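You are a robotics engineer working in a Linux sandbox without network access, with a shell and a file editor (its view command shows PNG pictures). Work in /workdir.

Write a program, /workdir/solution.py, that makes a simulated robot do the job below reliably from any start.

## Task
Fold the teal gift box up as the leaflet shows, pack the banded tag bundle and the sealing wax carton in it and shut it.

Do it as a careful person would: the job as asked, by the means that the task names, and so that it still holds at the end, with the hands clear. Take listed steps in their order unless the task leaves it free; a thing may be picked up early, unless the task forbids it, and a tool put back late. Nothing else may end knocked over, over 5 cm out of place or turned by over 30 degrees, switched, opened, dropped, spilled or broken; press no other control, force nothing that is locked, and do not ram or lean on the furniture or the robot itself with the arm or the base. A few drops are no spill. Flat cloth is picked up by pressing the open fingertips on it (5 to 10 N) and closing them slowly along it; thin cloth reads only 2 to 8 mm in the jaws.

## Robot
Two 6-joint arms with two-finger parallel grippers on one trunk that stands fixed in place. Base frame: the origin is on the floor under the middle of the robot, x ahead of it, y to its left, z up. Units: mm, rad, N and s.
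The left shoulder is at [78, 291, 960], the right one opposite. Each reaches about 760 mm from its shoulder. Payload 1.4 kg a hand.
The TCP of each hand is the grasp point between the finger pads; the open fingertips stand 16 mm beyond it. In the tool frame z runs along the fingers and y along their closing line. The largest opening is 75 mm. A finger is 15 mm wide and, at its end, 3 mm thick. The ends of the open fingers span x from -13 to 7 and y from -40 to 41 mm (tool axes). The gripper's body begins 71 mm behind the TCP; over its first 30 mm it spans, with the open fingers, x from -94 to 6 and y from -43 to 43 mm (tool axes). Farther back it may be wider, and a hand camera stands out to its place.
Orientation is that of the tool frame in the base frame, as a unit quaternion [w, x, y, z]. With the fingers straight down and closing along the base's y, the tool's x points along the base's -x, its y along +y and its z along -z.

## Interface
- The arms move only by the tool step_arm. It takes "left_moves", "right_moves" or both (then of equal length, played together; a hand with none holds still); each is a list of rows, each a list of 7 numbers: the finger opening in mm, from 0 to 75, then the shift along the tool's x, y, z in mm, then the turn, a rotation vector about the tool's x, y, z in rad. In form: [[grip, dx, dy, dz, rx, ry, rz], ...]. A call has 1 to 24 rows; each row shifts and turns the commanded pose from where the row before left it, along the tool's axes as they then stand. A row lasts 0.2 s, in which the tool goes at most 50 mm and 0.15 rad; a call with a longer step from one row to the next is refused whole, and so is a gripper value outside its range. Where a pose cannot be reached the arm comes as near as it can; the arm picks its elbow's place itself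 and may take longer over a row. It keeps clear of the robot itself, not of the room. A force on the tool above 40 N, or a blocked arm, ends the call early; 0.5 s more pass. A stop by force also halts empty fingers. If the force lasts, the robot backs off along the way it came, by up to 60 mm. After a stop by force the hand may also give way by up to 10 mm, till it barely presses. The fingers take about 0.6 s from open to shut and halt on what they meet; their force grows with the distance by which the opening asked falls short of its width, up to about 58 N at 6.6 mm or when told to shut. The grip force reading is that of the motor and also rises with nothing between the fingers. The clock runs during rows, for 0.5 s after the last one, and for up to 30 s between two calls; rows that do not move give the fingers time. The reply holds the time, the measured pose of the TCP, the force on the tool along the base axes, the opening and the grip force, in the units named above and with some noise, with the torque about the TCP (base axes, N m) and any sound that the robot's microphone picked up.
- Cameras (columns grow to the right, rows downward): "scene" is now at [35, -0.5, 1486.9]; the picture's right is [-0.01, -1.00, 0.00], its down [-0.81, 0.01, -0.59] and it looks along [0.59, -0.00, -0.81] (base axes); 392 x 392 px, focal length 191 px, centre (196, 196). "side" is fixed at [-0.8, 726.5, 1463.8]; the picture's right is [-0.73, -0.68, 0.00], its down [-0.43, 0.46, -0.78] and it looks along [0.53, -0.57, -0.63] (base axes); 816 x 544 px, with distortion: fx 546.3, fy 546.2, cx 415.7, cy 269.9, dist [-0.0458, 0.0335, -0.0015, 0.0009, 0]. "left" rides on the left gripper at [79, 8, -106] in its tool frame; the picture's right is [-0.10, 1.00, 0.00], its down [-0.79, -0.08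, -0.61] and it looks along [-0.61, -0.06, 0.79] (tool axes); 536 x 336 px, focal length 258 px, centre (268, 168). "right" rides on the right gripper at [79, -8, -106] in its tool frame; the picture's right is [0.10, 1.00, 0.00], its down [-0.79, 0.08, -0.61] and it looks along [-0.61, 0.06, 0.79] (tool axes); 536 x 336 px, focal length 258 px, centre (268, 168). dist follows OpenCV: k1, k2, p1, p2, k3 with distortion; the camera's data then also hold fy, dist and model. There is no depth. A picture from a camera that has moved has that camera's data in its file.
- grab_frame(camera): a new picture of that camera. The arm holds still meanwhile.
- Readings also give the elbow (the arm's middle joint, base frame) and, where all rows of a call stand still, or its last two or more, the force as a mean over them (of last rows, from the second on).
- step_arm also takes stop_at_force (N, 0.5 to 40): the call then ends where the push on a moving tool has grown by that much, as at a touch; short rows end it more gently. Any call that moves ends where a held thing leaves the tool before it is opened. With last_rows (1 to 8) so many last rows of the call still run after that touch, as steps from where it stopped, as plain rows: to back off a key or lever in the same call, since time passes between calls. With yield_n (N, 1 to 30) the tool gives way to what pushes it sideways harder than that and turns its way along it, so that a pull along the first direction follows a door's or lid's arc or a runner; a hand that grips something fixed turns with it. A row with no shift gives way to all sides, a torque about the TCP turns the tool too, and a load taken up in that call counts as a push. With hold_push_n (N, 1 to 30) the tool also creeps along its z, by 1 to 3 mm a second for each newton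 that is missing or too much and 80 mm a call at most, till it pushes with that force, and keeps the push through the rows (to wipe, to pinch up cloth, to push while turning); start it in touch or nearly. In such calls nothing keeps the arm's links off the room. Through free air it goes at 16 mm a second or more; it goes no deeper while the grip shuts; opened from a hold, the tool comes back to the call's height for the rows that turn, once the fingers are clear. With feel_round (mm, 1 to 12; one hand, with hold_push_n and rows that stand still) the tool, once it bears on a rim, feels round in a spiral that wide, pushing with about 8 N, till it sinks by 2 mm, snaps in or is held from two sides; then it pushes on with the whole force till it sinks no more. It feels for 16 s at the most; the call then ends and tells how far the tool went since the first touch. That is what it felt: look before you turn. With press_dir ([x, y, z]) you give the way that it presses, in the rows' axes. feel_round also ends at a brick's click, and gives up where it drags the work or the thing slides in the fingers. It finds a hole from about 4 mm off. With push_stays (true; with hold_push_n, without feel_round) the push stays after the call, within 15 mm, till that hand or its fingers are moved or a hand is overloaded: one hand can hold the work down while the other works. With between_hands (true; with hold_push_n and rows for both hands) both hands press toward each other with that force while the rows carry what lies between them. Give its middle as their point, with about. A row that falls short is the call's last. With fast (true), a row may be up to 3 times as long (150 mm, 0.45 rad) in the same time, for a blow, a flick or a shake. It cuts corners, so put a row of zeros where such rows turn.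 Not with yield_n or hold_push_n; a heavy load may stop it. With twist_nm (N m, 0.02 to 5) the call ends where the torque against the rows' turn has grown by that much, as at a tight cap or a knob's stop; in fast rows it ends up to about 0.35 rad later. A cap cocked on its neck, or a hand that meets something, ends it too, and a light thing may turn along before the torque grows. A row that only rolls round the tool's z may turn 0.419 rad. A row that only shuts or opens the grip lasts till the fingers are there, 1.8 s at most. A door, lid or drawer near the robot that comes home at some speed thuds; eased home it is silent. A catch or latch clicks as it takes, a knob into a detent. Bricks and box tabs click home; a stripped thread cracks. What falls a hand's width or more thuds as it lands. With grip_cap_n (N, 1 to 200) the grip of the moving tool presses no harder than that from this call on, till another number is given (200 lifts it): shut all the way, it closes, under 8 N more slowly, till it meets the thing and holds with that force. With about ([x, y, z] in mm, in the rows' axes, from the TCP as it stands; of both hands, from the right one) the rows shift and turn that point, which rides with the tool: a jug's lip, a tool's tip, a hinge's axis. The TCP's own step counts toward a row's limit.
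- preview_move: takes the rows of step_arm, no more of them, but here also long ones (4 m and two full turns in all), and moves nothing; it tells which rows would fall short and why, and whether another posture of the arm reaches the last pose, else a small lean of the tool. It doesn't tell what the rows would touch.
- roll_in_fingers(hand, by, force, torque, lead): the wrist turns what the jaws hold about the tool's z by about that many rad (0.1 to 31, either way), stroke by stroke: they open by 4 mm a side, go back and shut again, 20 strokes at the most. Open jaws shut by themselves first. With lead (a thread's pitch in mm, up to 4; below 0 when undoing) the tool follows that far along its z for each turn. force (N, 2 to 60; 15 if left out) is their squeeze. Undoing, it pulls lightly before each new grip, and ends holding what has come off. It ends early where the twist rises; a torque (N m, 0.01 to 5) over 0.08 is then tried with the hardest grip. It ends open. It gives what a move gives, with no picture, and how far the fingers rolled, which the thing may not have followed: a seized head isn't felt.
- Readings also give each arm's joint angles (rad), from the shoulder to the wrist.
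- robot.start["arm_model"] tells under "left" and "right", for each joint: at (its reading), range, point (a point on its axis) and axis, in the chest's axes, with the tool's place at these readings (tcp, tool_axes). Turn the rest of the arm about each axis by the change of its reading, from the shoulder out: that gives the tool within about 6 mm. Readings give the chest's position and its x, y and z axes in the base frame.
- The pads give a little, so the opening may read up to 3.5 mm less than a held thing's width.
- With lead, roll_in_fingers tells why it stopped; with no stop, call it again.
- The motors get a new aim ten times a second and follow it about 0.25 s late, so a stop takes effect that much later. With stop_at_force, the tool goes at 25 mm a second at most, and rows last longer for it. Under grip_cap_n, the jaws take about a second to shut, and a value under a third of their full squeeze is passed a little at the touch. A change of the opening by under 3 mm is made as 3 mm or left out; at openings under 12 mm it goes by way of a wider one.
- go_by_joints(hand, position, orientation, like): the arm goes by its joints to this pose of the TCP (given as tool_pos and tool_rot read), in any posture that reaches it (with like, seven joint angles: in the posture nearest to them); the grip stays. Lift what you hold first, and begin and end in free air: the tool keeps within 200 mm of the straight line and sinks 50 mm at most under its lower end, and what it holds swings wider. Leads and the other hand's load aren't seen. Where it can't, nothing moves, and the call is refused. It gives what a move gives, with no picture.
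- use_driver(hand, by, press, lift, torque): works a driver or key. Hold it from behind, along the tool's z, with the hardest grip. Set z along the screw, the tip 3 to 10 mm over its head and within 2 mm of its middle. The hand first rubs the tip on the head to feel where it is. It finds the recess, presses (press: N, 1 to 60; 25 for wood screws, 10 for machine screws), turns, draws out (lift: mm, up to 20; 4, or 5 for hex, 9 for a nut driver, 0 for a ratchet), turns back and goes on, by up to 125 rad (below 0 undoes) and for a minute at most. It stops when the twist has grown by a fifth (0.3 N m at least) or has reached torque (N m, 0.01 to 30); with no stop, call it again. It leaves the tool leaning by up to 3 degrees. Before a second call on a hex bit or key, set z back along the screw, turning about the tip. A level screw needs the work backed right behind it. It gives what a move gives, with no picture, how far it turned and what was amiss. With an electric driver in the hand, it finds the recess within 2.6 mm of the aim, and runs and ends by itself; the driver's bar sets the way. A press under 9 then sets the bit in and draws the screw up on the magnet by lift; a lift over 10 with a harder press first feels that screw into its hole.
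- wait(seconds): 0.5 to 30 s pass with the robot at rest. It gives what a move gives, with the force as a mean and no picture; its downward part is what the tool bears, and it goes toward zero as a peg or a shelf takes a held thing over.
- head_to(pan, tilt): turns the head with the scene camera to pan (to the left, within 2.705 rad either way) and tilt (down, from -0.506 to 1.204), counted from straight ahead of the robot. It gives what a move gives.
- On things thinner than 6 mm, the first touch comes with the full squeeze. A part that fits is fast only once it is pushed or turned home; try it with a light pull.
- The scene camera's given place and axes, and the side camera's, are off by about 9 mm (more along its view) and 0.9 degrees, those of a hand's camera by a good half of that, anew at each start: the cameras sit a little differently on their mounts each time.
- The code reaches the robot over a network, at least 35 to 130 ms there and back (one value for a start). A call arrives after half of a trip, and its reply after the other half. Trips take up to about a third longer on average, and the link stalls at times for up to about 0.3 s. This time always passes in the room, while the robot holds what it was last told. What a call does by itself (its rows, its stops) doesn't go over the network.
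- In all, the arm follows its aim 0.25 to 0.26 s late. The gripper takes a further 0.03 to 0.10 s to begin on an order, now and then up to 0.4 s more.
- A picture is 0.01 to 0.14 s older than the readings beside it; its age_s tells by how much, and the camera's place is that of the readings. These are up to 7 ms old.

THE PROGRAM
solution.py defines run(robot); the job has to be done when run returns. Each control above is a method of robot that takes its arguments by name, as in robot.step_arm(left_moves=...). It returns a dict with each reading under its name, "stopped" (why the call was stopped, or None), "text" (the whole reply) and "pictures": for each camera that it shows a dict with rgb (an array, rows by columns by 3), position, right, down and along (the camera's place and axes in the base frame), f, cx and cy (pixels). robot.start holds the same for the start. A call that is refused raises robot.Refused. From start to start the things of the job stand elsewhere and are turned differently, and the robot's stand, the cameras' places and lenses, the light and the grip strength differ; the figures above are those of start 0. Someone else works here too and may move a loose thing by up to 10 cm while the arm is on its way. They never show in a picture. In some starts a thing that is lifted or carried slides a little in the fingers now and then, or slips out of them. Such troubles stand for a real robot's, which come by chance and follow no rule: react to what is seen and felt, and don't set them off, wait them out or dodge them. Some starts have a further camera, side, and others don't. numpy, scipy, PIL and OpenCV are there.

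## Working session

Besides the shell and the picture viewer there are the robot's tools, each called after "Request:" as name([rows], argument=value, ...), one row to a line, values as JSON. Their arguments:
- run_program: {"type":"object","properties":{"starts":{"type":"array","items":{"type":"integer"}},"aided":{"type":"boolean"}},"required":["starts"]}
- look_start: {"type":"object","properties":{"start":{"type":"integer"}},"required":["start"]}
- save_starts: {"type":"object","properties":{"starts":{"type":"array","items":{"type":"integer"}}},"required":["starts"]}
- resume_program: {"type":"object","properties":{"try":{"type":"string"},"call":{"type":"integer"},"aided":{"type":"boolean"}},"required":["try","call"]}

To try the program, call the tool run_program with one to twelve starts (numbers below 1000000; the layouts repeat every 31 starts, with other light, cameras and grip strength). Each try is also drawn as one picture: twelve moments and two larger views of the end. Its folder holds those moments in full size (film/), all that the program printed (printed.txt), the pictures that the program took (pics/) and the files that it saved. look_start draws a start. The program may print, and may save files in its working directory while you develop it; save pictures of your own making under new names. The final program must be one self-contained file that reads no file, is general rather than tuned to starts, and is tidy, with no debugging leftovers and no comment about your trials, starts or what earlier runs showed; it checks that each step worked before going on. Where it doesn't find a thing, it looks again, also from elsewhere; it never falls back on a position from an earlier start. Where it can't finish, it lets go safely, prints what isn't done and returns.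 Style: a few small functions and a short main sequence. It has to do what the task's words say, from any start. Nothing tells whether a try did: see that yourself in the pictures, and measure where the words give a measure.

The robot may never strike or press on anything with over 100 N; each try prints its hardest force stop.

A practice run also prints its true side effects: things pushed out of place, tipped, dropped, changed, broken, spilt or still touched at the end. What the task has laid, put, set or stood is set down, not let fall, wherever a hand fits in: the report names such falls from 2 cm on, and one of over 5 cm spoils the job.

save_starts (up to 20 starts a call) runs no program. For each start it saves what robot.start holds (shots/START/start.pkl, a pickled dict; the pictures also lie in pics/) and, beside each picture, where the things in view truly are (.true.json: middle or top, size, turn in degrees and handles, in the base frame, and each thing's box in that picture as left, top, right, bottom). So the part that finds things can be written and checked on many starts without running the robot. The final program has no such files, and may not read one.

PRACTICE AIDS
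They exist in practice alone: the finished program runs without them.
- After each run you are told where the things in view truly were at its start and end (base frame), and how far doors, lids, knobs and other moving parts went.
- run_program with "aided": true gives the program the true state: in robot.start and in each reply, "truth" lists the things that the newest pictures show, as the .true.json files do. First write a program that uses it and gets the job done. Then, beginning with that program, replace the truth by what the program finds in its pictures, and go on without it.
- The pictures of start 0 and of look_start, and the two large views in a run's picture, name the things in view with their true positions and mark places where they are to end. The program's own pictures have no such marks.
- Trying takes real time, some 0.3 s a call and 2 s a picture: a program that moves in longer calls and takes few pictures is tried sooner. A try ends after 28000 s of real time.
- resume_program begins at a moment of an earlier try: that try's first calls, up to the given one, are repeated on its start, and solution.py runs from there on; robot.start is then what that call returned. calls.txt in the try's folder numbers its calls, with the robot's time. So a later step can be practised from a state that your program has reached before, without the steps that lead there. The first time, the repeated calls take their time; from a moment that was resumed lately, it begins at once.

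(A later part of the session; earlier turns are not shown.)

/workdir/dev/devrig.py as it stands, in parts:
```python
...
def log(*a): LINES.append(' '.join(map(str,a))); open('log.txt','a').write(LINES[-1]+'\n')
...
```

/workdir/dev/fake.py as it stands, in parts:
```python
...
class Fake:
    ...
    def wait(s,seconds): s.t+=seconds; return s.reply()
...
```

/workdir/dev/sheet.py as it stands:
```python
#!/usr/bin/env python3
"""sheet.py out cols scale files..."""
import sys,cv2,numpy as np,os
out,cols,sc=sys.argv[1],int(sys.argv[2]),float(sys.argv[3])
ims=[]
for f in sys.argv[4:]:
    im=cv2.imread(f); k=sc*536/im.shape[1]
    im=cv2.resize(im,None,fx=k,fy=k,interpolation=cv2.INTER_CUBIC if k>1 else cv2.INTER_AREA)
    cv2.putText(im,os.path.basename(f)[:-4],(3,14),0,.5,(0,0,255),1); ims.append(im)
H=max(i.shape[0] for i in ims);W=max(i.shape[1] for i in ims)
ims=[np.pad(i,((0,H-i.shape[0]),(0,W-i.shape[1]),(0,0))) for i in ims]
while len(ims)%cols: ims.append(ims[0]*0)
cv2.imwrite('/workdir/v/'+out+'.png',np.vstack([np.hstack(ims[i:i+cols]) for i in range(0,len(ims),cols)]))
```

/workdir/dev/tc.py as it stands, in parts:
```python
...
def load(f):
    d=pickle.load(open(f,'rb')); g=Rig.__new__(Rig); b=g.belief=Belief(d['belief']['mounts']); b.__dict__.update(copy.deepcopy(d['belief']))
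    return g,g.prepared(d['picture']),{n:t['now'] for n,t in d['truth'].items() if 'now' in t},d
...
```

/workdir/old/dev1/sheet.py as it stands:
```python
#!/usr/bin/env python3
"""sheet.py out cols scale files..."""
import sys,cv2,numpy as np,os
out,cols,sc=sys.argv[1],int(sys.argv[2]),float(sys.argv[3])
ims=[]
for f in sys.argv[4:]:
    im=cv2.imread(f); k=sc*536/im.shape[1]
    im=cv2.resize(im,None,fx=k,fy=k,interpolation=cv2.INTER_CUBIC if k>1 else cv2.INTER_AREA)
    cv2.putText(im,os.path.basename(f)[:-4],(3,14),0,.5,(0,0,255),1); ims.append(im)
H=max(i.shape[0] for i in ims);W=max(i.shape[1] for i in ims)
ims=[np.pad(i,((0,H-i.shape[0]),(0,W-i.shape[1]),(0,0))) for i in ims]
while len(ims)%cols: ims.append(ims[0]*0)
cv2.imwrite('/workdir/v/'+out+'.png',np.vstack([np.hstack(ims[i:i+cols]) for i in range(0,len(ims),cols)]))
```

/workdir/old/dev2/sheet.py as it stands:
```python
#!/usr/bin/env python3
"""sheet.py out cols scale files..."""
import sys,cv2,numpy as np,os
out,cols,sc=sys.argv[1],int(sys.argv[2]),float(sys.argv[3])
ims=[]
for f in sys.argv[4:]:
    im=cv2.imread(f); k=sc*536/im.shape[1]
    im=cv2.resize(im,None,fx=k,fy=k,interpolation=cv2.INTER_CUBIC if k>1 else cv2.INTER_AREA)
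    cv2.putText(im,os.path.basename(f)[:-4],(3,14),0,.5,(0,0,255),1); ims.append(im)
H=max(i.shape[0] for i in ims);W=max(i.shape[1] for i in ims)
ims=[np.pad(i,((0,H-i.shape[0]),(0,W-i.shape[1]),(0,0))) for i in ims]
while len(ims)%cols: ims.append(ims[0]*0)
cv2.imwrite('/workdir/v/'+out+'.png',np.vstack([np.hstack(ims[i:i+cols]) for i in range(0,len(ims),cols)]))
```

```bash
cd /workdir; cat dev/rsim.py | head -150; cat /tmp/r7.py
```

```text
"""quasi-static batch simulation of the roll (dev only). x inward, z up from the front hinge axis, u lateral."""
import numpy as np,sys
exec(open('/workdir/src/a_geo.py').read())
D=np.pi/180
PL=[(413,133,0),(360,170,0),(420,120,-15),(380,150,20),(450,110,5),(400,190,-10)]
def tool_of(place,x,z,tilt,w,pitch):
    B=flat_pose(*place)@flat_pose(0,-86.6,90,0); R=hand_axes(0,tilt,0,pitch); pt=vec(0,-w/2,TIP)
    return B@pose(vec(x,0,z+1.4)-R@pt,R),pt,B
def best_pitch(place,W):
    return max(range(-40,41,10),key=lambda p:min(min(joint_room(backward(RIGHT,tool_of(place,*w[:4],p)[0])) for w in W),.14)-.002*abs(p))
def scen(n,seed=0,splits=((30,30),),**kw):
    r=np.random.default_rng(seed); S={}
    sp=np.array(splits,float)[np.arange(n)%len(splits)]; S['split']=np.arange(n)%len(splits)
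    S['t0'],S['i0']=(sp+r.normal(0,2.5,(n,2))).T; S['vt']=sp[:,0]<10; S['vi']=sp[:,1]<10
    S['f0']=r.uniform(42,54,n); S['s0']=r.uniform(78,81,n); S['e0']=r.uniform(72,84,n)
    S['mu']=r.uniform(.35,.45,n); S['muf']=r.uniform(.85,1.3,n); S['k']=r.uniform(.8,1.2,(n,7))*r.uniform(.9,1.1,(n,1))
    S['dx']=r.normal(0,2.5,n); S['dz']=r.normal(0,2.5,n); S['dth']=r.normal(0,1,n)*D; S['st']=r.uniform(.7,1.4,(n,6)); S['pl']=r.integers(0,len(PL),n)
    S['held']=np.ones(n,bool); S['bias']=r.normal(0,.4,(n,6))*STICTION
    S['gain']=np.ones(n); S['sn']=np.full(n,81.); S['cf']=np.full(n,1e-3); S['cc']=np.full(n,1e-3); S['kb']=np.full(n,50.); S['k4']=np.full(n,1e7); S['kv']=np.full(n,4.); S['yv']=np.full(n,17.)
    for k,v in kw.items(): S[k]=S[k]*0+v
    return S
def simulate(W,S,dt=.04,trace=False):
    """W rows: x,z,tilt,w,Fx,Fz,cap,duration"""
    W=np.array(W,float); n=len(S['mu']); W=W if W.ndim==3 else np.repeat(W[None],n,0)
    ts=np.r_[0,np.cumsum(W[0,1:,7])]; T=np.arange(0,ts[-1]+.3,dt); rowsT=np.arange(0,T[-1]+.4,.2)
    M=np.array([np.interp(rowsT,ts,e) for e in np.eye(len(ts))]).T; W=W.copy(); W0=W.copy()
    pit=S['pit']; B=(flat_pose(*S['place'].T)@flat_pose(0,-86.6,90,0))[:,None]
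    def ip(A):
        k=T/.2; i=k.astype(int); f=(k-i).reshape(-1,*[1]*(A.ndim-2)); return A[:,i]*(1-f)+A[:,i+1]*f
    def commands():
        path=M@W[...,:7]
        R=spin(path[...,2]*D,(0,-1,0))@hand_axes(0)@spin(pit*D,(0,1,0))[:,None]; pt=np.stack([0*path[...,3],-path[...,3]/2,0*path[...,3]+TIP],-1)
        Tt=B@pose(np.stack([path[...,0],0*path[...,0],path[...,1]+1.4],-1)-(R@pt[...,None])[...,0],R); qs=backward(RIGHT,Tt); slack=np.zeros_like(qs)
        for k in range(1,len(rowsT)): slack[:,k]=np.clip(slack[:,k-1]+(qs[:,k]-qs[:,k-1])/.002,-1,1)
        F=turned(B,np.stack([path[...,4],0*path[...,4],path[...,5]],-1))*S['gain'][:,None,None]; cs=pushing(RIGHT,qs,pt,F)-qs+STICTION*slack+S['bias'][:,None]
        pl,ln,_=chain(RIGHT,qs); vv=np.cross(ln,apply(Tt,FINGERTIPS)[...,None,:]-pl)@B[...,:3,:3]; js=np.stack([vv[...,0],vv[...,2],-(ln@B[...,:3,1:2])[...,0]],-2)
        return ip(qs),ip(cs),ip(js),ip(path)
    QW,QC,JJ,P=commands(); P0=P.copy(); fb={int(round(t/dt)):j for j,t in enumerate(ts) if W.shape[2]>8 and W[:,j,8:].any()}
    # dofs: f t i sA eA sB eB | dq6 | w
    q=np.zeros((n,16)); q[:,:7]=np.c_[S['f0'],S['t0'],S['i0'],np.where(S['held'],89,81),S['e0'],S['s0'],S['e0']]*D; q[:,13]=P[:,0,3]
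    K=vec(6.4,3.1,3.1,5.7,1.3,5.7,1.3)*S['k']/D; band=vec(5,6,6,8.5,8,8.5,8)*D; fr=K*band
    rest=q[:,:7]-band; rest[:,[3,5]]=(S['sn'][:,None]-8.5)*D; q[:,5]+=(S['sn']-81)*D; virgin=np.c_[S['vt'],S['vi']]; rest[:,1:3][virgin]=0
    KP=STIFFNESS*1000; fj=KP*STICTION*S['st']; v=np.zeros((n,16)); out=[]; ar=np.arange(n)
    KN=60.; L=vec(51,6.7,47.7); lam=None
    for k in range(len(T)):
        if k in fb:
            j=fb[k]; W[:,j+1:,:2]-=(W[:,j,8:10]*np.clip(out[-1][:,12:14],-15,15))[:,None]; QW,QC,JJ,P=commands()
        x,z,tilt,w,_,_,cap=P[:,k].T; J3=JJ[:,k]; qdot=(QW[:,k]-QW[:,max(k-1,0)])/dt
        def centre(p): p=p.T; return np.c_[p[0]+p[3]/2*cos(p[2]),p[1]+p[3]/2*sin(p[2]),p[2]*D]
        hw=centre(P[:,max(k-1,0)]); hv=(centre(P[:,k])-hw)/dt
        h=hw+np.c_[S['dx'],S['dz'],S['dth']]+(J3@q[:,7:13,None])[...,0]; hr=h-np.c_[S['dx'],S['dz'],S['dth']]; h=h+J3[:,:,3]*q[:,14:15]; h[:,0]+=q[:,15]
        ang=np.cumsum(q[:,:3],1); d=np.stack([-np.cos(ang),np.sin(ang)],-1); H=np.concatenate([np.zeros((n,1,2)),np.cumsum(d*L[:,None],1)],1)
        def chainJ(p,j):       # velocity (x,z) of a point on panel j
            J=np.zeros((n,2,16))
            for m in range(j+1): r=p-H[:,m]; J[:,0,m]=r[:,1]; J[:,1,m]=-r[:,0]
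            return J
        jaw=np.c_[np.cos(h[:,2]),np.sin(h[:,2])]; up=np.c_[-jaw[:,1],jaw[:,0]]
        def handJ(p,s):
            r=p-h[:,:2]; J=np.zeros((n,2,16)); J[:,0,7:13]=J3[:,0]-r[:,1:]*J3[:,2]; J[:,1,7:13]=J3[:,1]+r[:,:1]*J3[:,2]; J[:,:,13]=s*jaw/2; J[:,:,14]=J[:,:,10]; J[:,0,15]=1
            return J,hv[:,:2]+hv[:,2:]*np.c_[-r[:,1],r[:,0]]
        C=[]
        def near(p,j):
            a=np.clip(((p-H[:,j])*d[:,j]).sum(1),0,L[j]); c=H[:,j]+a[:,None]*d[:,j]; e=p-c; r=norm(e,axis=1)+1e-9; return c,e/r[:,None],r
        def add(gap_,nn,J2,v0,mu,Ju=None):
            cr=S['cf'] if mu is S['muf'] else S['cc']
            tt=np.c_[-nn[:,1],nn[:,0]]; R=np.stack([nn,tt],1)
            C.append((gap_,np.concatenate([R@J2,np.zeros((n,1,16)) if Ju is None else Ju[:,None]],1),np.c_[(R@v0[...,None])[...,0],np.zeros(n)],mu,cr))
        for b in(3,5):
            s,e=q[:,b],q[:,b+1]; rad=np.c_[np.cos(s),0*s,np.sin(s)]; inn=np.c_[-np.sin(s),0*s,np.cos(s)]; X=vec(0,1,0)   # (u out,x,z)
            al=-np.cos(e)[:,None]*X+np.sin(e)[:,None]*inn; no=np.sin(e)[:,None]*X+np.cos(e)[:,None]*inn
            for (a,l,o),js in(((49.3,37.7,1.4),(1,2)),((49.3,37.7,-1.4),(0,1,2)),((39.5,58,-1.4),(0,)),((4,58,-1.4),(0,)),((8,58,1.4),(2,)),((39.5,58,1.4),(2,))):
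                p3=a*rad+l*al+o*no+3.3*X; Je=np.zeros((n,3,16)); Je[:,0,b]=-p3[:,2]; Je[:,2,b]=p3[:,0]; Je[:,:,b+1]=l*no-o*al
                for j in js:
                    c,nn,r=near(p3[:,1:],j); inw=np.c_[d[:,j,1],-d[:,j,0]]; sg=np.where(((nn*inw).sum(1)<-.99)&(r<4),-1,1)
                    add(sg*r-1.4,nn*sg[:,None],Je[:,1:]-chainJ(c,j),np.zeros((n,2)),S['mu'],Je[:,0])
        for s in(-1,1):
            tip=h[:,:2]+s*jaw*(q[:,13:14]/2+1.)+up*1.
            for j in range(3):
                c,nn,r=near(tip,j); Jh,v0=handJ(c,s); add(r-2.4,nn,Jh-chainJ(c,j),v0,S['muf'])
                p=H[:,j+1]; a=((p-tip)*up).sum(1); g=((tip-p)*jaw).sum(1)*s-2.4
                Jh,v0=handJ(p,s); add(np.where((a>0)&(g>-2.5),g,9),s*jaw,Jh-chainJ(p,j),v0,S['muf'])
        E=H[:,2]+51.6*d[:,2]; slot=(E[:,0]<7.6); Z=np.zeros((n,2)); one=np.ones((n,1))
        add(np.where(slot|(E[:,1]<.6),E[:,1]+.5,E[:,1]-1.4),one*vec(0,1),chainJ(E,2),Z,S['mu'])
        add(np.where(E[:,1]<1.1,7.6-E[:,0],9),one*vec(-1,0),chainJ(E,2),Z,S['mu'])
        G=np.stack([c[0] for c in C],1); J=np.stack([c[1] for c in C],1); V0=np.stack([c[2] for c in C],1); MU=np.stack([c[3] for c in C],1); CR=np.stack([c[4] for c in C],1)
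        act=np.argsort(G,1)[:,:12]; G,J,V0,MU,CR=(A_[ar[:,None],act] for A_ in(G,J,V0,MU,CR))
        Kh=K.copy(); Kh[:,1:3]=np.where(virgin,K[:,1:3]*S['kv'][:,None],K[:,1:3])
        Q=np.zeros((n,16)); Kd=np.zeros((n,16)); Q[:,:7]=-Kh*(q[:,:7]-rest); Kd[:,:7]=Kh
        Q[:,7:13]=KP*(QC[:,k]-q[:,7:13]); Kd[:,7:13]=KP; Kd[:,14]=S['k4']; Kd[:,15]=S['kb']; Q[:,14:]=-Kd[:,14:]*q[:,14:]
        def stop(i,lim,kk,on):
            on=on&(q[:,i]+v[:,i]*dt>lim); Q[:,i]-=on*kk*(q[:,i]-lim); Kd[:,i]+=on*kk
        stop(0,90.5*D,3e4,(q[:,3]>86*D)|(q[:,5]>86*D)); stop(3,92*D,2e4,True); stop(5,92*D,2e4,True); stop(1,135*D,1e4,True); stop(2,135*D,1e4,True)
        Q[:,3]-=S['held']*5e3*(q[:,3]-90*D); Kd[:,3]+=S['held']*5e3
        fw=8.8*(w-q[:,13]); Q[:,13]=np.clip(fw,-cap,60)/1.; Kd[:,13]=np.where(fw>-cap,8.8,0)
        damp=np.r_[K[0]*.04,KP*.05,.15,1e3,.02]*np.ones((n,1))
        for it in range(9):
            vc=(J@v[:,None,:,None])[...,0]+V0; g=G+vc[...,0]*dt; N=np.maximum(-g,0)*KN
            lam=N if it==0 else .5*(lam+N)
            on=(g<0)|(lam>.02)&(g<.02); ct=np.minimum(MU*lam/np.maximum(np.hypot(vc[...,1],vc[...,2]),.15),1/CR)
            Wt=np.stack([on*KN*dt,ct,ct],-1); rhs=np.stack([on*KN*-G,0*G,0*G],-1)-Wt*V0
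            Jf=J.reshape(n,-1,16); A=(Jf*Wt.reshape(n,-1,1)).swapaxes(1,2)@Jf; b=Q+(rhs.reshape(n,1,-1)@Jf)[:,0]
            dg=damp+Kd*dt; dg[:,:7]+=fr/np.maximum(abs(v[:,:7]),.004); cj=fj/np.maximum(abs(v[:,7:13]+qdot),.001); dg[:,7:13]+=cj; b[:,7:13]-=cj*qdot
            A[:,range(16),range(16)]+=dg; v=np.linalg.solve(A,b[...,None])[...,0]
        q=q+v*dt; q[:,13]=np.maximum(q[:,13],0)
        virgin=virgin&(abs(q[:,1:3]-rest[:,1:3])<S['yv'][:,None]*D)
        grow=np.maximum(.5*q[:,:7]-rest,0)*dt/1.5; grow[:,1:3][virgin]=0; rest=rest+grow
        o=h[:,:2]-jaw*q[:,13:14]/2
        out.append(np.c_[q[:,:7]/D,o,h[:,2]/D,q[:,13],-Q[:,13],hr[:,:2]-np.c_[np.cos(hr[:,2]),np.sin(hr[:,2])]*q[:,13:14]/2-P0[:,k,:2]])
    return T,np.array(out),ts
def good(o): e=o[-1]; return (e[:,0]>84)&(e[:,1]+e[:,2]>168)&(e[:,4]<97)&(e[:,6]<97)&(e[:,1]>50)
def show(T,o,ts,k):
    for t in list(ts)+[T[-1]]:
        r=o[min(np.searchsorted(T,t),len(T)-1),k]; print(f'{t:4.1f} f{r[0]:3.0f} t{r[1]:3.0f} i{r[2]:3.0f} sA{r[3]:3.0f} eA{r[4]:4.0f} sB{r[5]:3.0f} eB{r[6]:4.0f} o({r[7]:.0f},{r[8]:.0f}) th{r[9]:.0f} w{r[10]:.0f} G{r[11]:.0f}')
def report(W,S,splits):
    T,o,ts=simulate(W,S); g=good(o); e=o[-1]
    lock=~g&(e[:,5]<87.5)&(e[:,6]<100); esc=~g&((e[:,4]>=100)|(e[:,6]>=100))
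    print(' | '.join(f'{sp} {g[S["split"]==k].mean():.2f} L{lock[S["split"]==k].mean():.1f} E{esc[S["split"]==k].mean():.1f}' for k,sp in enumerate(splits)),f'all {g.mean():.2f}',flush=True); return T,o,ts
def behind(a,r): return -r*cos(a)-1.4*sin(a),r*sin(a)-1.4*cos(a)

def tips(f,total,r,rho,share=.45):
    t=total*share; A=51*vec(-cos(f),sin(f)); B=A+6.7*vec(-cos(f+t),sin(f+t)); a=f+total
    return vec(*behind(f,r)),B+rho*vec(-cos(a),sin(a))+1.4*vec(-sin(a),-cos(a))
def four(f,total,r,rho,tang,rad,dur,cap=32,f0=44,maxtilt=68):
    o,i=tips(f,total,r,rho); d=i-o; tilt=np.degrees(np.arctan2(d[1],d[0])); m=(o+i)/2; u=m/norm(m); F=(6.4*(f-f0)+30)/norm(m)*tang
    return (*o,min(tilt,maxtilt),min(norm(d),75),F*u[1]-rad*u[0],-F*u[0]-rad*u[1],cap,dur)
import sys; sys.argv=['x']; sys.path.insert(0,'/workdir/dev'); from res import *
ns={}; s=open('/workdir/src/h_front.py').read(); exec(s[s.index('ROLL = '):s.index('def front_move')],ns)
L=np.array([(*r,.4,.55) for leg in ns['ROLL'] for r in leg],float); report(expand(L,(2,4,6,8,11)),wide(350,1),sp)
```

```bash
cd /workdir; sed -n '14,20p' runs/052_start7/calls.txt; grep -n MARK runs/052_start7/log.txt | cut -c1-60 | head -12; sed -n '/^38[5-9] /,$p' runs/052_start6/log.txt | grep -E " r [0-5] e|MARK|look r" | cut -c1-150 | head -40
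cat > solution.py <<'E'
def run(robot):
    robot.wait(seconds=.5); robot.wait(seconds=.5); robot.wait(seconds=.5)
E
```

```text
14 18.3 s step_arm
15 20.7 s step_arm
16 21.4 s step_arm
17 21.5 s grab_frame
18 23.3 s step_arm
19 24.1 s step_arm
20 24.1 s grab_frame
18:30 36s MARK survey 
47:59 101s MARK fold 
73:86 163s MARK fold 
82:95 175s MARK fold 
119:159 301s MARK fold_ears 
152:196 382s MARK fold 
161:202 394s MARK fold 
182:227 441s MARK raise_front 
184:227 441s MARK fold 
198:241 471s MARK raise_front 
200:241 471s MARK fold 
386 770s look r 70/83 d[-6 3 -0] E[-9 6 -0] W nfe:90/86 top:40/27 inner:69/83 ffe:90/80 | 
388 775s   r 0 e[1 3 5] g75/2  h[1 -2 0] near=91 front=90 nfe=90 top=24 inner=77 ffe=92
390 776s   r 1 e[2 4 5] g46/1  h[3 -2 0] front=88 inner=78 ffe=89
391 778s   r 2 e[-1 14 4] g41/2  h[3 -1 -0] front=86 top=21 inner=92
393 781s   r 3 e[-10 16 -8] g33/1  h[3 -2 0] front=89 far=86 top=35 inner=113
394 784s   r 4 e[-9 19 -3] g15/33  h[3 -2 0] top=46 inner=124
396 786s   r 5 e[-8 16 -10] g9/54  h[5 -2 1] far=88 top=58 inner=121
399 790s look r 28/77 BAD d[0 0 0] E[-17 22 3] W back:-0/6 nbe:86/79 front:90/81 top:86/21 inner:94/102 | back=6 near=88 nbe=79 front=81 top=21 lid=3 
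400 790s look r 30/159 BAD d[0 0 0] E[-17 22 3] W back:-0/5 nbe:86/79 front:90/81 top:86/21 inner:94/102 | 
403 800s MARK roll_over 
403 800s MARK fold 
406 812s look r 57/79 d[1 -0 0] E[-6 5 2] W near:90/79 nbe:86/79 top:44/22 inner:64/85 | front=52 far=82 inner=85
411 822s look r 50/63 d[-3 2 0] E[-5 6 1] W near:90/78 nbe:86/79 far:86/90 top:44/22 inner:64/85 | 
413 826s   r 0 e[3 2 6] g75/0  h[-1 -2 0] front=89 inner=72
415 828s   r 1 e[1 3 8] g44/2  h[-1 -2 -0] nfe=92 top=20 inner=78
416 830s   r 2 e[3 18 12] g39/1  h[3 -1 6] near=81 nfe=89 top=22 inner=86
418 832s   r 3 e[-14 18 -12] g35/0  h[2 1 -1] near=86 top=37 inner=113
419 835s   r 4 e[-14 14 -10] g16/34  h[-4 -0 -1] top=48 inner=123 box[403 149 2]
421 837s   r 5 e[-19 10 -18] g9/54  h[-2 1 -1] near=88 top=59 inner=120
424 842s look r 20/93 BAD d[0 0 0] E[-1 26 -2] W nbe:86/79 front:90/83 fbe:86/76 top:86/19 inner:94/104 | back=3 front=83 far=87 fbe=76 top=19 lid=2 i
425 842s look r 23/75 BAD d[0 0 0] E[-1 26 -2] W nbe:86/79 front:90/83 fbe:86/76 top:86/19 inner:94/104 | 
428 852s MARK roll_over 
428 852s MARK fold 
442 888s look r 134/160 d[2 -2 -0]  W nbe:86/79 fbe:86/76 nfe:91/78 top:50/24 inner:60/84 | 
447 898s look r 116/135 d[-6 0 -0] E[-5 5 0] W near:76/90 nbe:86/79 fbe:86/76 nfe:91/87 top:49/24 inner:59/84 | 
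449 902s   r 0 e[2 3 3] g75/0  h[1 -2 -0] front=90 nfe=90 inner=76 ffe=103
451 904s   r 1 e[5 5 3] g46/1  h[2 -2 -0] front=88 top=26 ffe=89 box[400 135 -29]
452 906s   r 2 e[7 15 1] g41/2  h[1 -1 -0] front=86 inner=88
454 909s   r 3 e[7 17 -6] g33/1  h[1 -2 -0] front=89 far=86 top=37 inner=107
455 911s   r 4 e[7 16 -1] g15/33  h[3 -4 -0] top=47 inner=123 box[396 129 -32]
457 914s   r 5 e[9 13 -5] g9/54  h[5 -3 0] front=90 far=88 top=59 inner=120 box[401 130 -29]
460 918s look r 1/42 BAD d[0 0 0] E[-1 24 0] W nbe:86/80 front:90/82 fbe:86/76 top:86/22 inner:94/103 | near=87 front=82 top=22 inner=103 box[392 114 
461 918s look r 16/91 BAD d[0 0 0] E[-1 24 0] W nbe:86/80 front:90/82 fbe:86/76 top:86/22 inner:94/103 | 
464 930s MARK roll_over 
464 930s MARK fold 
478 961s look r 76/88 d[-0 1 0] E[-6 4 1] W nbe:86/80 fbe:83/76 nfe:85/79 top:41/24 inner:68/84 ffe:87/80 | 
483 969s look r 55/68 d[3 0 0]  W nbe:86/80 fbe:84/76 nfe:85/78 top:41/24 inner:67/84 | 
485 973s   r 0 e[3 3 6] g75/0  h[-1 -2 0] front=88 nfe=105 inner=72 ffe=90
487 976s   r 1 e[-2 6 7] g46/0  h[-1 -2 0] nfe=89 inner=77 box[404 151 -14]
488 978s   r 2 e[-4 16 7] g41/3  h[-1 -1 0] inner=86
```

Request:
resume_program(try="052_start7", call=14, aided=true)

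```text
start 7: the program ran to its end; ended at 21 s after 3 calls; force stops 0; side effects: none; picture: runs/054_start7/film.png
truly, at the start (base frame, mm): teal gift box middle [462.0, 159.0, 751.0], turned 30.0 degrees; banded tag bundle middle [579.0, -235.0, 764.0], turned 2.0 degrees; teal gift box inside top [461.0, 161.0, 753.0], turned 30.0 degrees; sealing wax carton middle [581.0, -135.0, 764.0], turned -5.0 degrees; teal gift box left back ear middle [302.0, 196.0, 751.0], turned to 0.0 degrees (shut 90.0, open 0.0); teal gift box left side middle [358.0, 99.0, 751.0], turned to 0.0 degrees (shut 90.0, open 0.0); teal gift box back wall middle [406.0, 256.0, 751.0], turned to -0.0 degrees (shut 90.0, open 0.0); teal gift box left lid wing middle [256.0, 297.0, 751.0], turned to 0.0 degrees (shut 90.0, open 0.0); teal gift box left front ear middle [414.0, 2.0, 751.0], turned to -0.0 degrees (shut 90.0, open 0.0); teal gift box lid middle [352.0, 349.0, 751.0], turned to 0.0 degrees (shut 90.0, open 0.0); teal gift box front wall middle [518.0, 62.0, 751.0], turned to -0.0 degrees (shut 90.0, open 0.0); teal gift box wall top middle [532.0, 37.0, 751.0], turned to -0.0 degrees (shut 90.0, open 0.0); teal gift box right back ear middle [509.0, 316.0, 751.0], turned to 0.0 degrees (shut 90.0, open 0.0); teal gift box right side middle [565.0, 219.0, 751.0], turned to 0.0 degrees (shut 90.0, open 0.0); teal gift box inner wall middle [546.0, 12.0, 751.0], turned to -0.0 degrees (shut 90.0, open 0.0); teal gift box lid flap middle [301.0, 438.0, 751.0], turned to 0.0 degrees (shut 90.0, open 0.0)
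truly, at the end (base frame, mm): teal gift box middle [462.0, 159.0, 751.0], turned 30.0 degrees; banded tag bundle middle [579.0, -235.0, 764.0], turned 2.0 degrees; teal gift box inside top [461.0, 161.0, 753.0], turned 30.0 degrees; sealing wax carton middle [581.0, -135.0, 764.0], turned -5.0 degrees; teal gift box lid flap middle [301.0, 438.0, 751.0], turned to 0.0 degrees (shut 90.0, open 0.0); teal gift box lid middle [352.0, 349.0, 751.0], turned to 0.0 degrees (shut 90.0, open 0.0); teal gift box left lid wing middle [256.0, 297.0, 751.0], turned to 0.0 degrees (shut 90.0, open 0.0); teal gift box right lid wing middle [445.0, 407.0, 751.0], turned to 0.0 degrees (shut 90.0, open 0.0); teal gift box back wall middle [406.0, 256.0, 751.0], turned to -0.0 degrees (shut 90.0, open 0.0); teal gift box left back ear middle [302.0, 196.0, 751.0], turned to 0.0 degrees (shut 90.0, open 0.0); teal gift box right back ear middle [509.0, 316.0, 751.0], turned to 0.0 degrees (shut 90.0, open 0.0); small order board middle [580.0, -185.0, 753.0], turned -1.0 degrees
truly, parts that move: teal gift box left back ear turns from 90 (shut) to 0 (open) degrees: 0 at the start, 0 to 0 on the way, 0 at the end; teal gift box left side turns from 90 (shut) to 0 (open) degrees: 0 at the start, 0 to 0 on the way, 0 at the end; teal gift box back wall turns from 90 (shut) to 0 (open) degrees: -0 at the start, -0 to -0 on the way, -0 at the end; teal gift box left lid wing turns from 90 (shut) to 0 (open) degrees: 0 at the start, 0 to 0 on the way, 0 at the end; teal gift box left front ear turns from 90 (shut) to 0 (open) degrees: -0 at the start, -0 to -0 on the way, -0 at the end; teal gift box lid turns from 90 (shut) to 0 (open) degrees: 0 at the start, 0 to 0 on the way, 0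 at the end; teal gift box front wall turns from 90 (shut) to 0 (open) degrees: -0 at the start, -0 to -0 on the way, -0 at the end; teal gift box wall top turns from 90 (shut) to 0 (open) degrees: -0 at the start, -0 to -0 on the way, -0 at the end
```

Request:
resume_program(try="054_start7", call=16, aided=true)

```text
start 7: the program ran to its end; ended at 24 s after 3 calls; force stops 0; side effects: none; picture: runs/055_start7/film.png
truly, at the start (base frame, mm): teal gift box middle [462.0, 159.0, 751.0], turned 30.0 degrees; banded tag bundle middle [579.0, -235.0, 764.0], turned 2.0 degrees; teal gift box inside top [461.0, 161.0, 753.0], turned 30.0 degrees; sealing wax carton middle [581.0, -135.0, 764.0], turned -5.0 degrees; teal gift box left back ear middle [302.0, 196.0, 751.0], turned to 0.0 degrees (shut 90.0, open 0.0); teal gift box left side middle [358.0, 99.0, 751.0], turned to 0.0 degrees (shut 90.0, open 0.0); teal gift box back wall middle [406.0, 256.0, 751.0], turned to -0.0 degrees (shut 90.0, open 0.0); teal gift box left lid wing middle [256.0, 297.0, 751.0], turned to 0.0 degrees (shut 90.0, open 0.0); teal gift box left front ear middle [414.0, 2.0, 751.0], turned to -0.0 degrees (shut 90.0, open 0.0); teal gift box lid middle [352.0, 349.0, 751.0], turned to 0.0 degrees (shut 90.0, open 0.0); teal gift box front wall middle [518.0, 62.0, 751.0], turned to -0.0 degrees (shut 90.0, open 0.0); teal gift box wall top middle [532.0, 37.0, 751.0], turned to -0.0 degrees (shut 90.0, open 0.0); teal gift box right back ear middle [509.0, 316.0, 751.0], turned to 0.0 degrees (shut 90.0, open 0.0); teal gift box right side middle [565.0, 219.0, 751.0], turned to 0.0 degrees (shut 90.0, open 0.0); teal gift box inner wall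 middle [546.0, 12.0, 751.0], turned to -0.0 degrees (shut 90.0, open 0.0); teal gift box lid flap middle [301.0, 438.0, 751.0], turned to 0.0 degrees (shut 90.0, open 0.0)
truly, at the end (base frame, mm): teal gift box middle [462.0, 159.0, 751.0], turned 30.0 degrees; banded tag bundle middle [579.0, -235.0, 764.0], turned 2.0 degrees; teal gift box inside top [461.0, 161.0, 753.0], turned 30.0 degrees; sealing wax carton middle [581.0, -135.0, 764.0], turned -5.0 degrees; teal gift box lid flap middle [301.0, 438.0, 751.0], turned to 0.0 degrees (shut 90.0, open 0.0); teal gift box lid middle [352.0, 349.0, 751.0], turned to 0.0 degrees (shut 90.0, open 0.0); teal gift box left lid wing middle [256.0, 297.0, 751.0], turned to 0.0 degrees (shut 90.0, open 0.0); teal gift box right lid wing middle [445.0, 407.0, 751.0], turned to 0.0 degrees (shut 90.0, open 0.0); teal gift box back wall middle [406.0, 256.0, 751.0], turned to -0.0 degrees (shut 90.0, open 0.0); teal gift box left back ear middle [302.0, 196.0, 751.0], turned to 0.0 degrees (shut 90.0, open 0.0); teal gift box right back ear middle [509.0, 316.0, 751.0], turned to 0.0 degrees (shut 90.0, open 0.0); small order board middle [580.0, -185.0, 753.0], turned -1.0 degrees
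truly, parts that move: teal gift box left back ear turns from 90 (shut) to 0 (open) degrees: 0 at the start, 0 to 0 on the way, 0 at the end; teal gift box left side turns from 90 (shut) to 0 (open) degrees: 0 at the start, 0 to 0 on the way, 0 at the end; teal gift box back wall turns from 90 (shut) to 0 (open) degrees: -0 at the start, -0 to -0 on the way, -0 at the end; teal gift box left lid wing turns from 90 (shut) to 0 (open) degrees: 0 at the start, 0 to 0 on the way, 0 at the end; teal gift box left front ear turns from 90 (shut) to 0 (open) degrees: -0 at the start, -0 to -0 on the way, -0 at the end; teal gift box lid turns from 90 (shut) to 0 (open) degrees: 0 at the start, 0 to 0 on the way, 0 at the end; teal gift box front wall turns from 90 (shut) to 0 (open) degrees: -0 at the start, -0 to -0 on the way, -0 at the end; teal gift box wall top turns from 90 (shut) to 0 (open) degrees: -0 at the start, -0 to -0 on the way, -0 at the end
```

Request:
resume_program(try="054_start7", call=16, aided=true)

```text
start 7: the program ran to its end; ended at 24 s after 3 calls; force stops 0; side effects: none; picture: runs/056_start7/film.png
truly, at the start (base frame, mm): teal gift box middle [462.0, 159.0, 751.0], turned 30.0 degrees; banded tag bundle middle [579.0, -235.0, 764.0], turned 2.0 degrees; teal gift box inside top [461.0, 161.0, 753.0], turned 30.0 degrees; sealing wax carton middle [581.0, -135.0, 764.0], turned -5.0 degrees; teal gift box left back ear middle [302.0, 196.0, 751.0], turned to 0.0 degrees (shut 90.0, open 0.0); teal gift box left side middle [358.0, 99.0, 751.0], turned to 0.0 degrees (shut 90.0, open 0.0); teal gift box back wall middle [406.0, 256.0, 751.0], turned to -0.0 degrees (shut 90.0, open 0.0); teal gift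 box left lid wing middle [256.0, 297.0, 751.0], turned to 0.0 degrees (shut 90.0, open 0.0); teal gift box left front ear middle [414.0, 2.0, 751.0], turned to -0.0 degrees (shut 90.0, open 0.0); teal gift box lid middle [352.0, 349.0, 751.0], turned to 0.0 degrees (shut 90.0, open 0.0); teal gift box front wall middle [518.0, 62.0, 751.0], turned to -0.0 degrees (shut 90.0, open 0.0); teal gift box wall top middle [532.0, 37.0, 751.0], turned to -0.0 degrees (shut 90.0, open 0.0); teal gift box right back ear middle [509.0, 316.0, 751.0], turned to 0.0 degrees (shut 90.0, open 0.0); teal gift box right side middle [565.0, 219.0, 751.0], turned to 0.0 degrees (shut 90.0, open 0.0); teal gift box inner wall middle [546.0, 12.0, 751.0], turned to -0.0 degrees (shut 90.0, open 0.0); teal gift box lid flap middle [301.0, 438.0, 751.0], turned to 0.0 degrees (shut 90.0, open 0.0)
truly, at the end (base frame, mm): teal gift box middle [462.0, 159.0, 751.0], turned 30.0 degrees; banded tag bundle middle [579.0, -235.0, 764.0], turned 2.0 degrees; teal gift box inside top [461.0, 161.0, 753.0], turned 30.0 degrees; sealing wax carton middle [581.0, -135.0, 764.0], turned -5.0 degrees; teal gift box lid flap middle [301.0, 438.0, 751.0], turned to 0.0 degrees (shut 90.0, open 0.0); teal gift box lid middle [352.0, 349.0, 751.0], turned to 0.0 degrees (shut 90.0, open 0.0); teal gift box left lid wing middle [256.0, 297.0, 751.0], turned to 0.0 degrees (shut 90.0, open 0.0); teal gift box right lid wing middle [445.0, 407.0, 751.0], turned to 0.0 degrees (shut 90.0, open 0.0); teal gift box back wall middle [406.0, 256.0, 751.0], turned to -0.0 degrees (shut 90.0, open 0.0); teal gift box left back ear middle [302.0, 196.0, 751.0], turned to 0.0 degrees (shut 90.0, open 0.0); teal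 gift box right back ear middle [509.0, 316.0, 751.0], turned to 0.0 degrees (shut 90.0, open 0.0); small order board middle [580.0, -185.0, 753.0], turned -1.0 degrees
truly, parts that move: teal gift box left back ear turns from 90 (shut) to 0 (open) degrees: 0 at the start, 0 to 0 on the way, 0 at the end; teal gift box left side turns from 90 (shut) to 0 (open) degrees: 0 at the start, 0 to 0 on the way, 0 at the end; teal gift box back wall turns from 90 (shut) to 0 (open) degrees: -0 at the start, -0 to -0 on the way, -0 at the end; teal gift box left lid wing turns from 90 (shut) to 0 (open) degrees: 0 at the start, 0 to 0 on the way, 0 at the end; teal gift box left front ear turns from 90 (shut) to 0 (open) degrees: -0 at the start, -0 to -0 on the way, -0 at the end; teal gift box lid turns from 90 (shut) to 0 (open) degrees: 0 at the start, 0 to 0 on the way, 0 at the end; teal gift box front wall turns from 90 (shut) to 0 (open) degrees: -0 at the start, -0 to -0 on the way, -0 at the end; teal gift box wall top turns from 90 (shut) to 0 (open) degrees: -0 at the start, -0 to -0 on the way, -0 at the end
```

```bash
cd /workdir; sed -n '/^21[0-9] /,/^227 /p' runs/052_start10/log.txt | cut -c1-150; sed -n '/^27[0-9] /,/^281 /p' runs/052_start10/log.txt | cut -c1-150;  python3 - <<'E'
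import pickle
L=pickle.load(open('runs/052_start10/log.pkl','rb'))
for n,name,kw,r,a in L:
    if n in(221,222,223,224,276,277,278,247,248,249): print(n,len(kw.get('right_moves',[])),r['right_tool_pos'],r['right_wrist_force'],r['left_tool_pos'],r['left_wrist_force'],r['stopped'])
E
python3 dev/sheet.py a 3 1.1 runs/052_start10/d278* runs/052_start10/d322* runs/052_start7/d224* runs/052_start7/d238* runs/052_start14/d331* runs/052_start6/d281*
```

```text
212 450s look l 89/95 d[-2 1 -0] E[-9 0 0] W nfe:76/72 top:29/9 inner:62/84 | near=81 box[373 115 -24]
== raise_front
  > front_move r al0 pi10 fl1 s0.08 c0.02 pair0.00
  > pinch_move l si1 al0 pi-20 fl1 ti0 s0.09 c0.04 pair0.00
217 460s look r 127/158 d[-2 -0 -0] E[-9 -0 1] W top:29/9 inner:66/84 | 
219 465s   l above+down e[1 -5 2] g40/0   
220 467s   l grip e[-2 -5 -2] g2/46   front=9 far=89
221 468s   l hold e[-4 -4 -7] g2/35   
222 468s look r 84/158 d[2 0 -0] E[-9 -1 1] W front:15/9 top:28/9 inner:67/84 far:77/89 | 
   !223 stopped: stopped in row 12 (right hand): the force on the tool passed its limit at 40 N (
224 473s   r above+near+low+swing e[-1 -80 -27] g75/0  h[-0 -5 6] box[369 115 -24]
225 475s   r out e[-2 -1 -3] g75/0   box[369 120 -24]
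   SURPRISE {'front': np.float64(9.922583873503633), 'top': np.float64(51.9395603448439), 'inner': np.float64(45.088966929122186)}
227 477s look r 133/149 d[2 -4 -0] E[-8 -2 0] W top:49/9 inner:48/84 ffe:79/69 | front=13 far=82
270 582s look r 149/171 d[1 -0 -0] E[-7 -3 1] W top:45/9 inner:50/83 ffe:73/67 | 
272 586s   l above+down e[-0 -0 -1] g40/0   
273 588s   l grip e[2 0 -0] g2/29   near=89 front=11 box[380 124 -22]
274 589s   l hold e[1 2 -3] g2/35   nfe=73
275 589s look r 74/148 BAD d[0 0 0] E[-13 -1 1] W near:80/89 front:15/10 top:45/10 inner:50/83 ffe:73/67 | 
276 589s look r 111/146 d[-15 4 -0] E[-3 -9 2] W near:81/89 top:42/10 inner:47/83 ffe:73/67 | 
   !277 stopped: stopped in row 12 (right hand): the force on the tool passed its limit at 40 N (
278 594s   r above+near+low+swing e[-2 -84 -27] g75/0  h[4 -5 4] front=7
279 596s   r out e[-2 -2 0] g75/0   box[384 124 -21]
   SURPRISE {'front': np.float64(14.174470726544548), 'top': np.float64(36.4271192818515), 'inner': np.float64(57.18126924955038)}
281 598s look r 136/161 d[-2 -3 0]  W top:37/9 inner:57/83 ffe:74/67 | near=81 nfe=72 front=15 nbe=83
221 0 [305.6, -41.6, 852.9] [0.2, -0.3, 1.3] [453.4, 73.2, 787.8] [2.1, -1.8, 16.3] NoneTraceback (most recent call last):
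  File "<stdin>", line 4, in <module>
KeyError: 'right_tool_pos'
```

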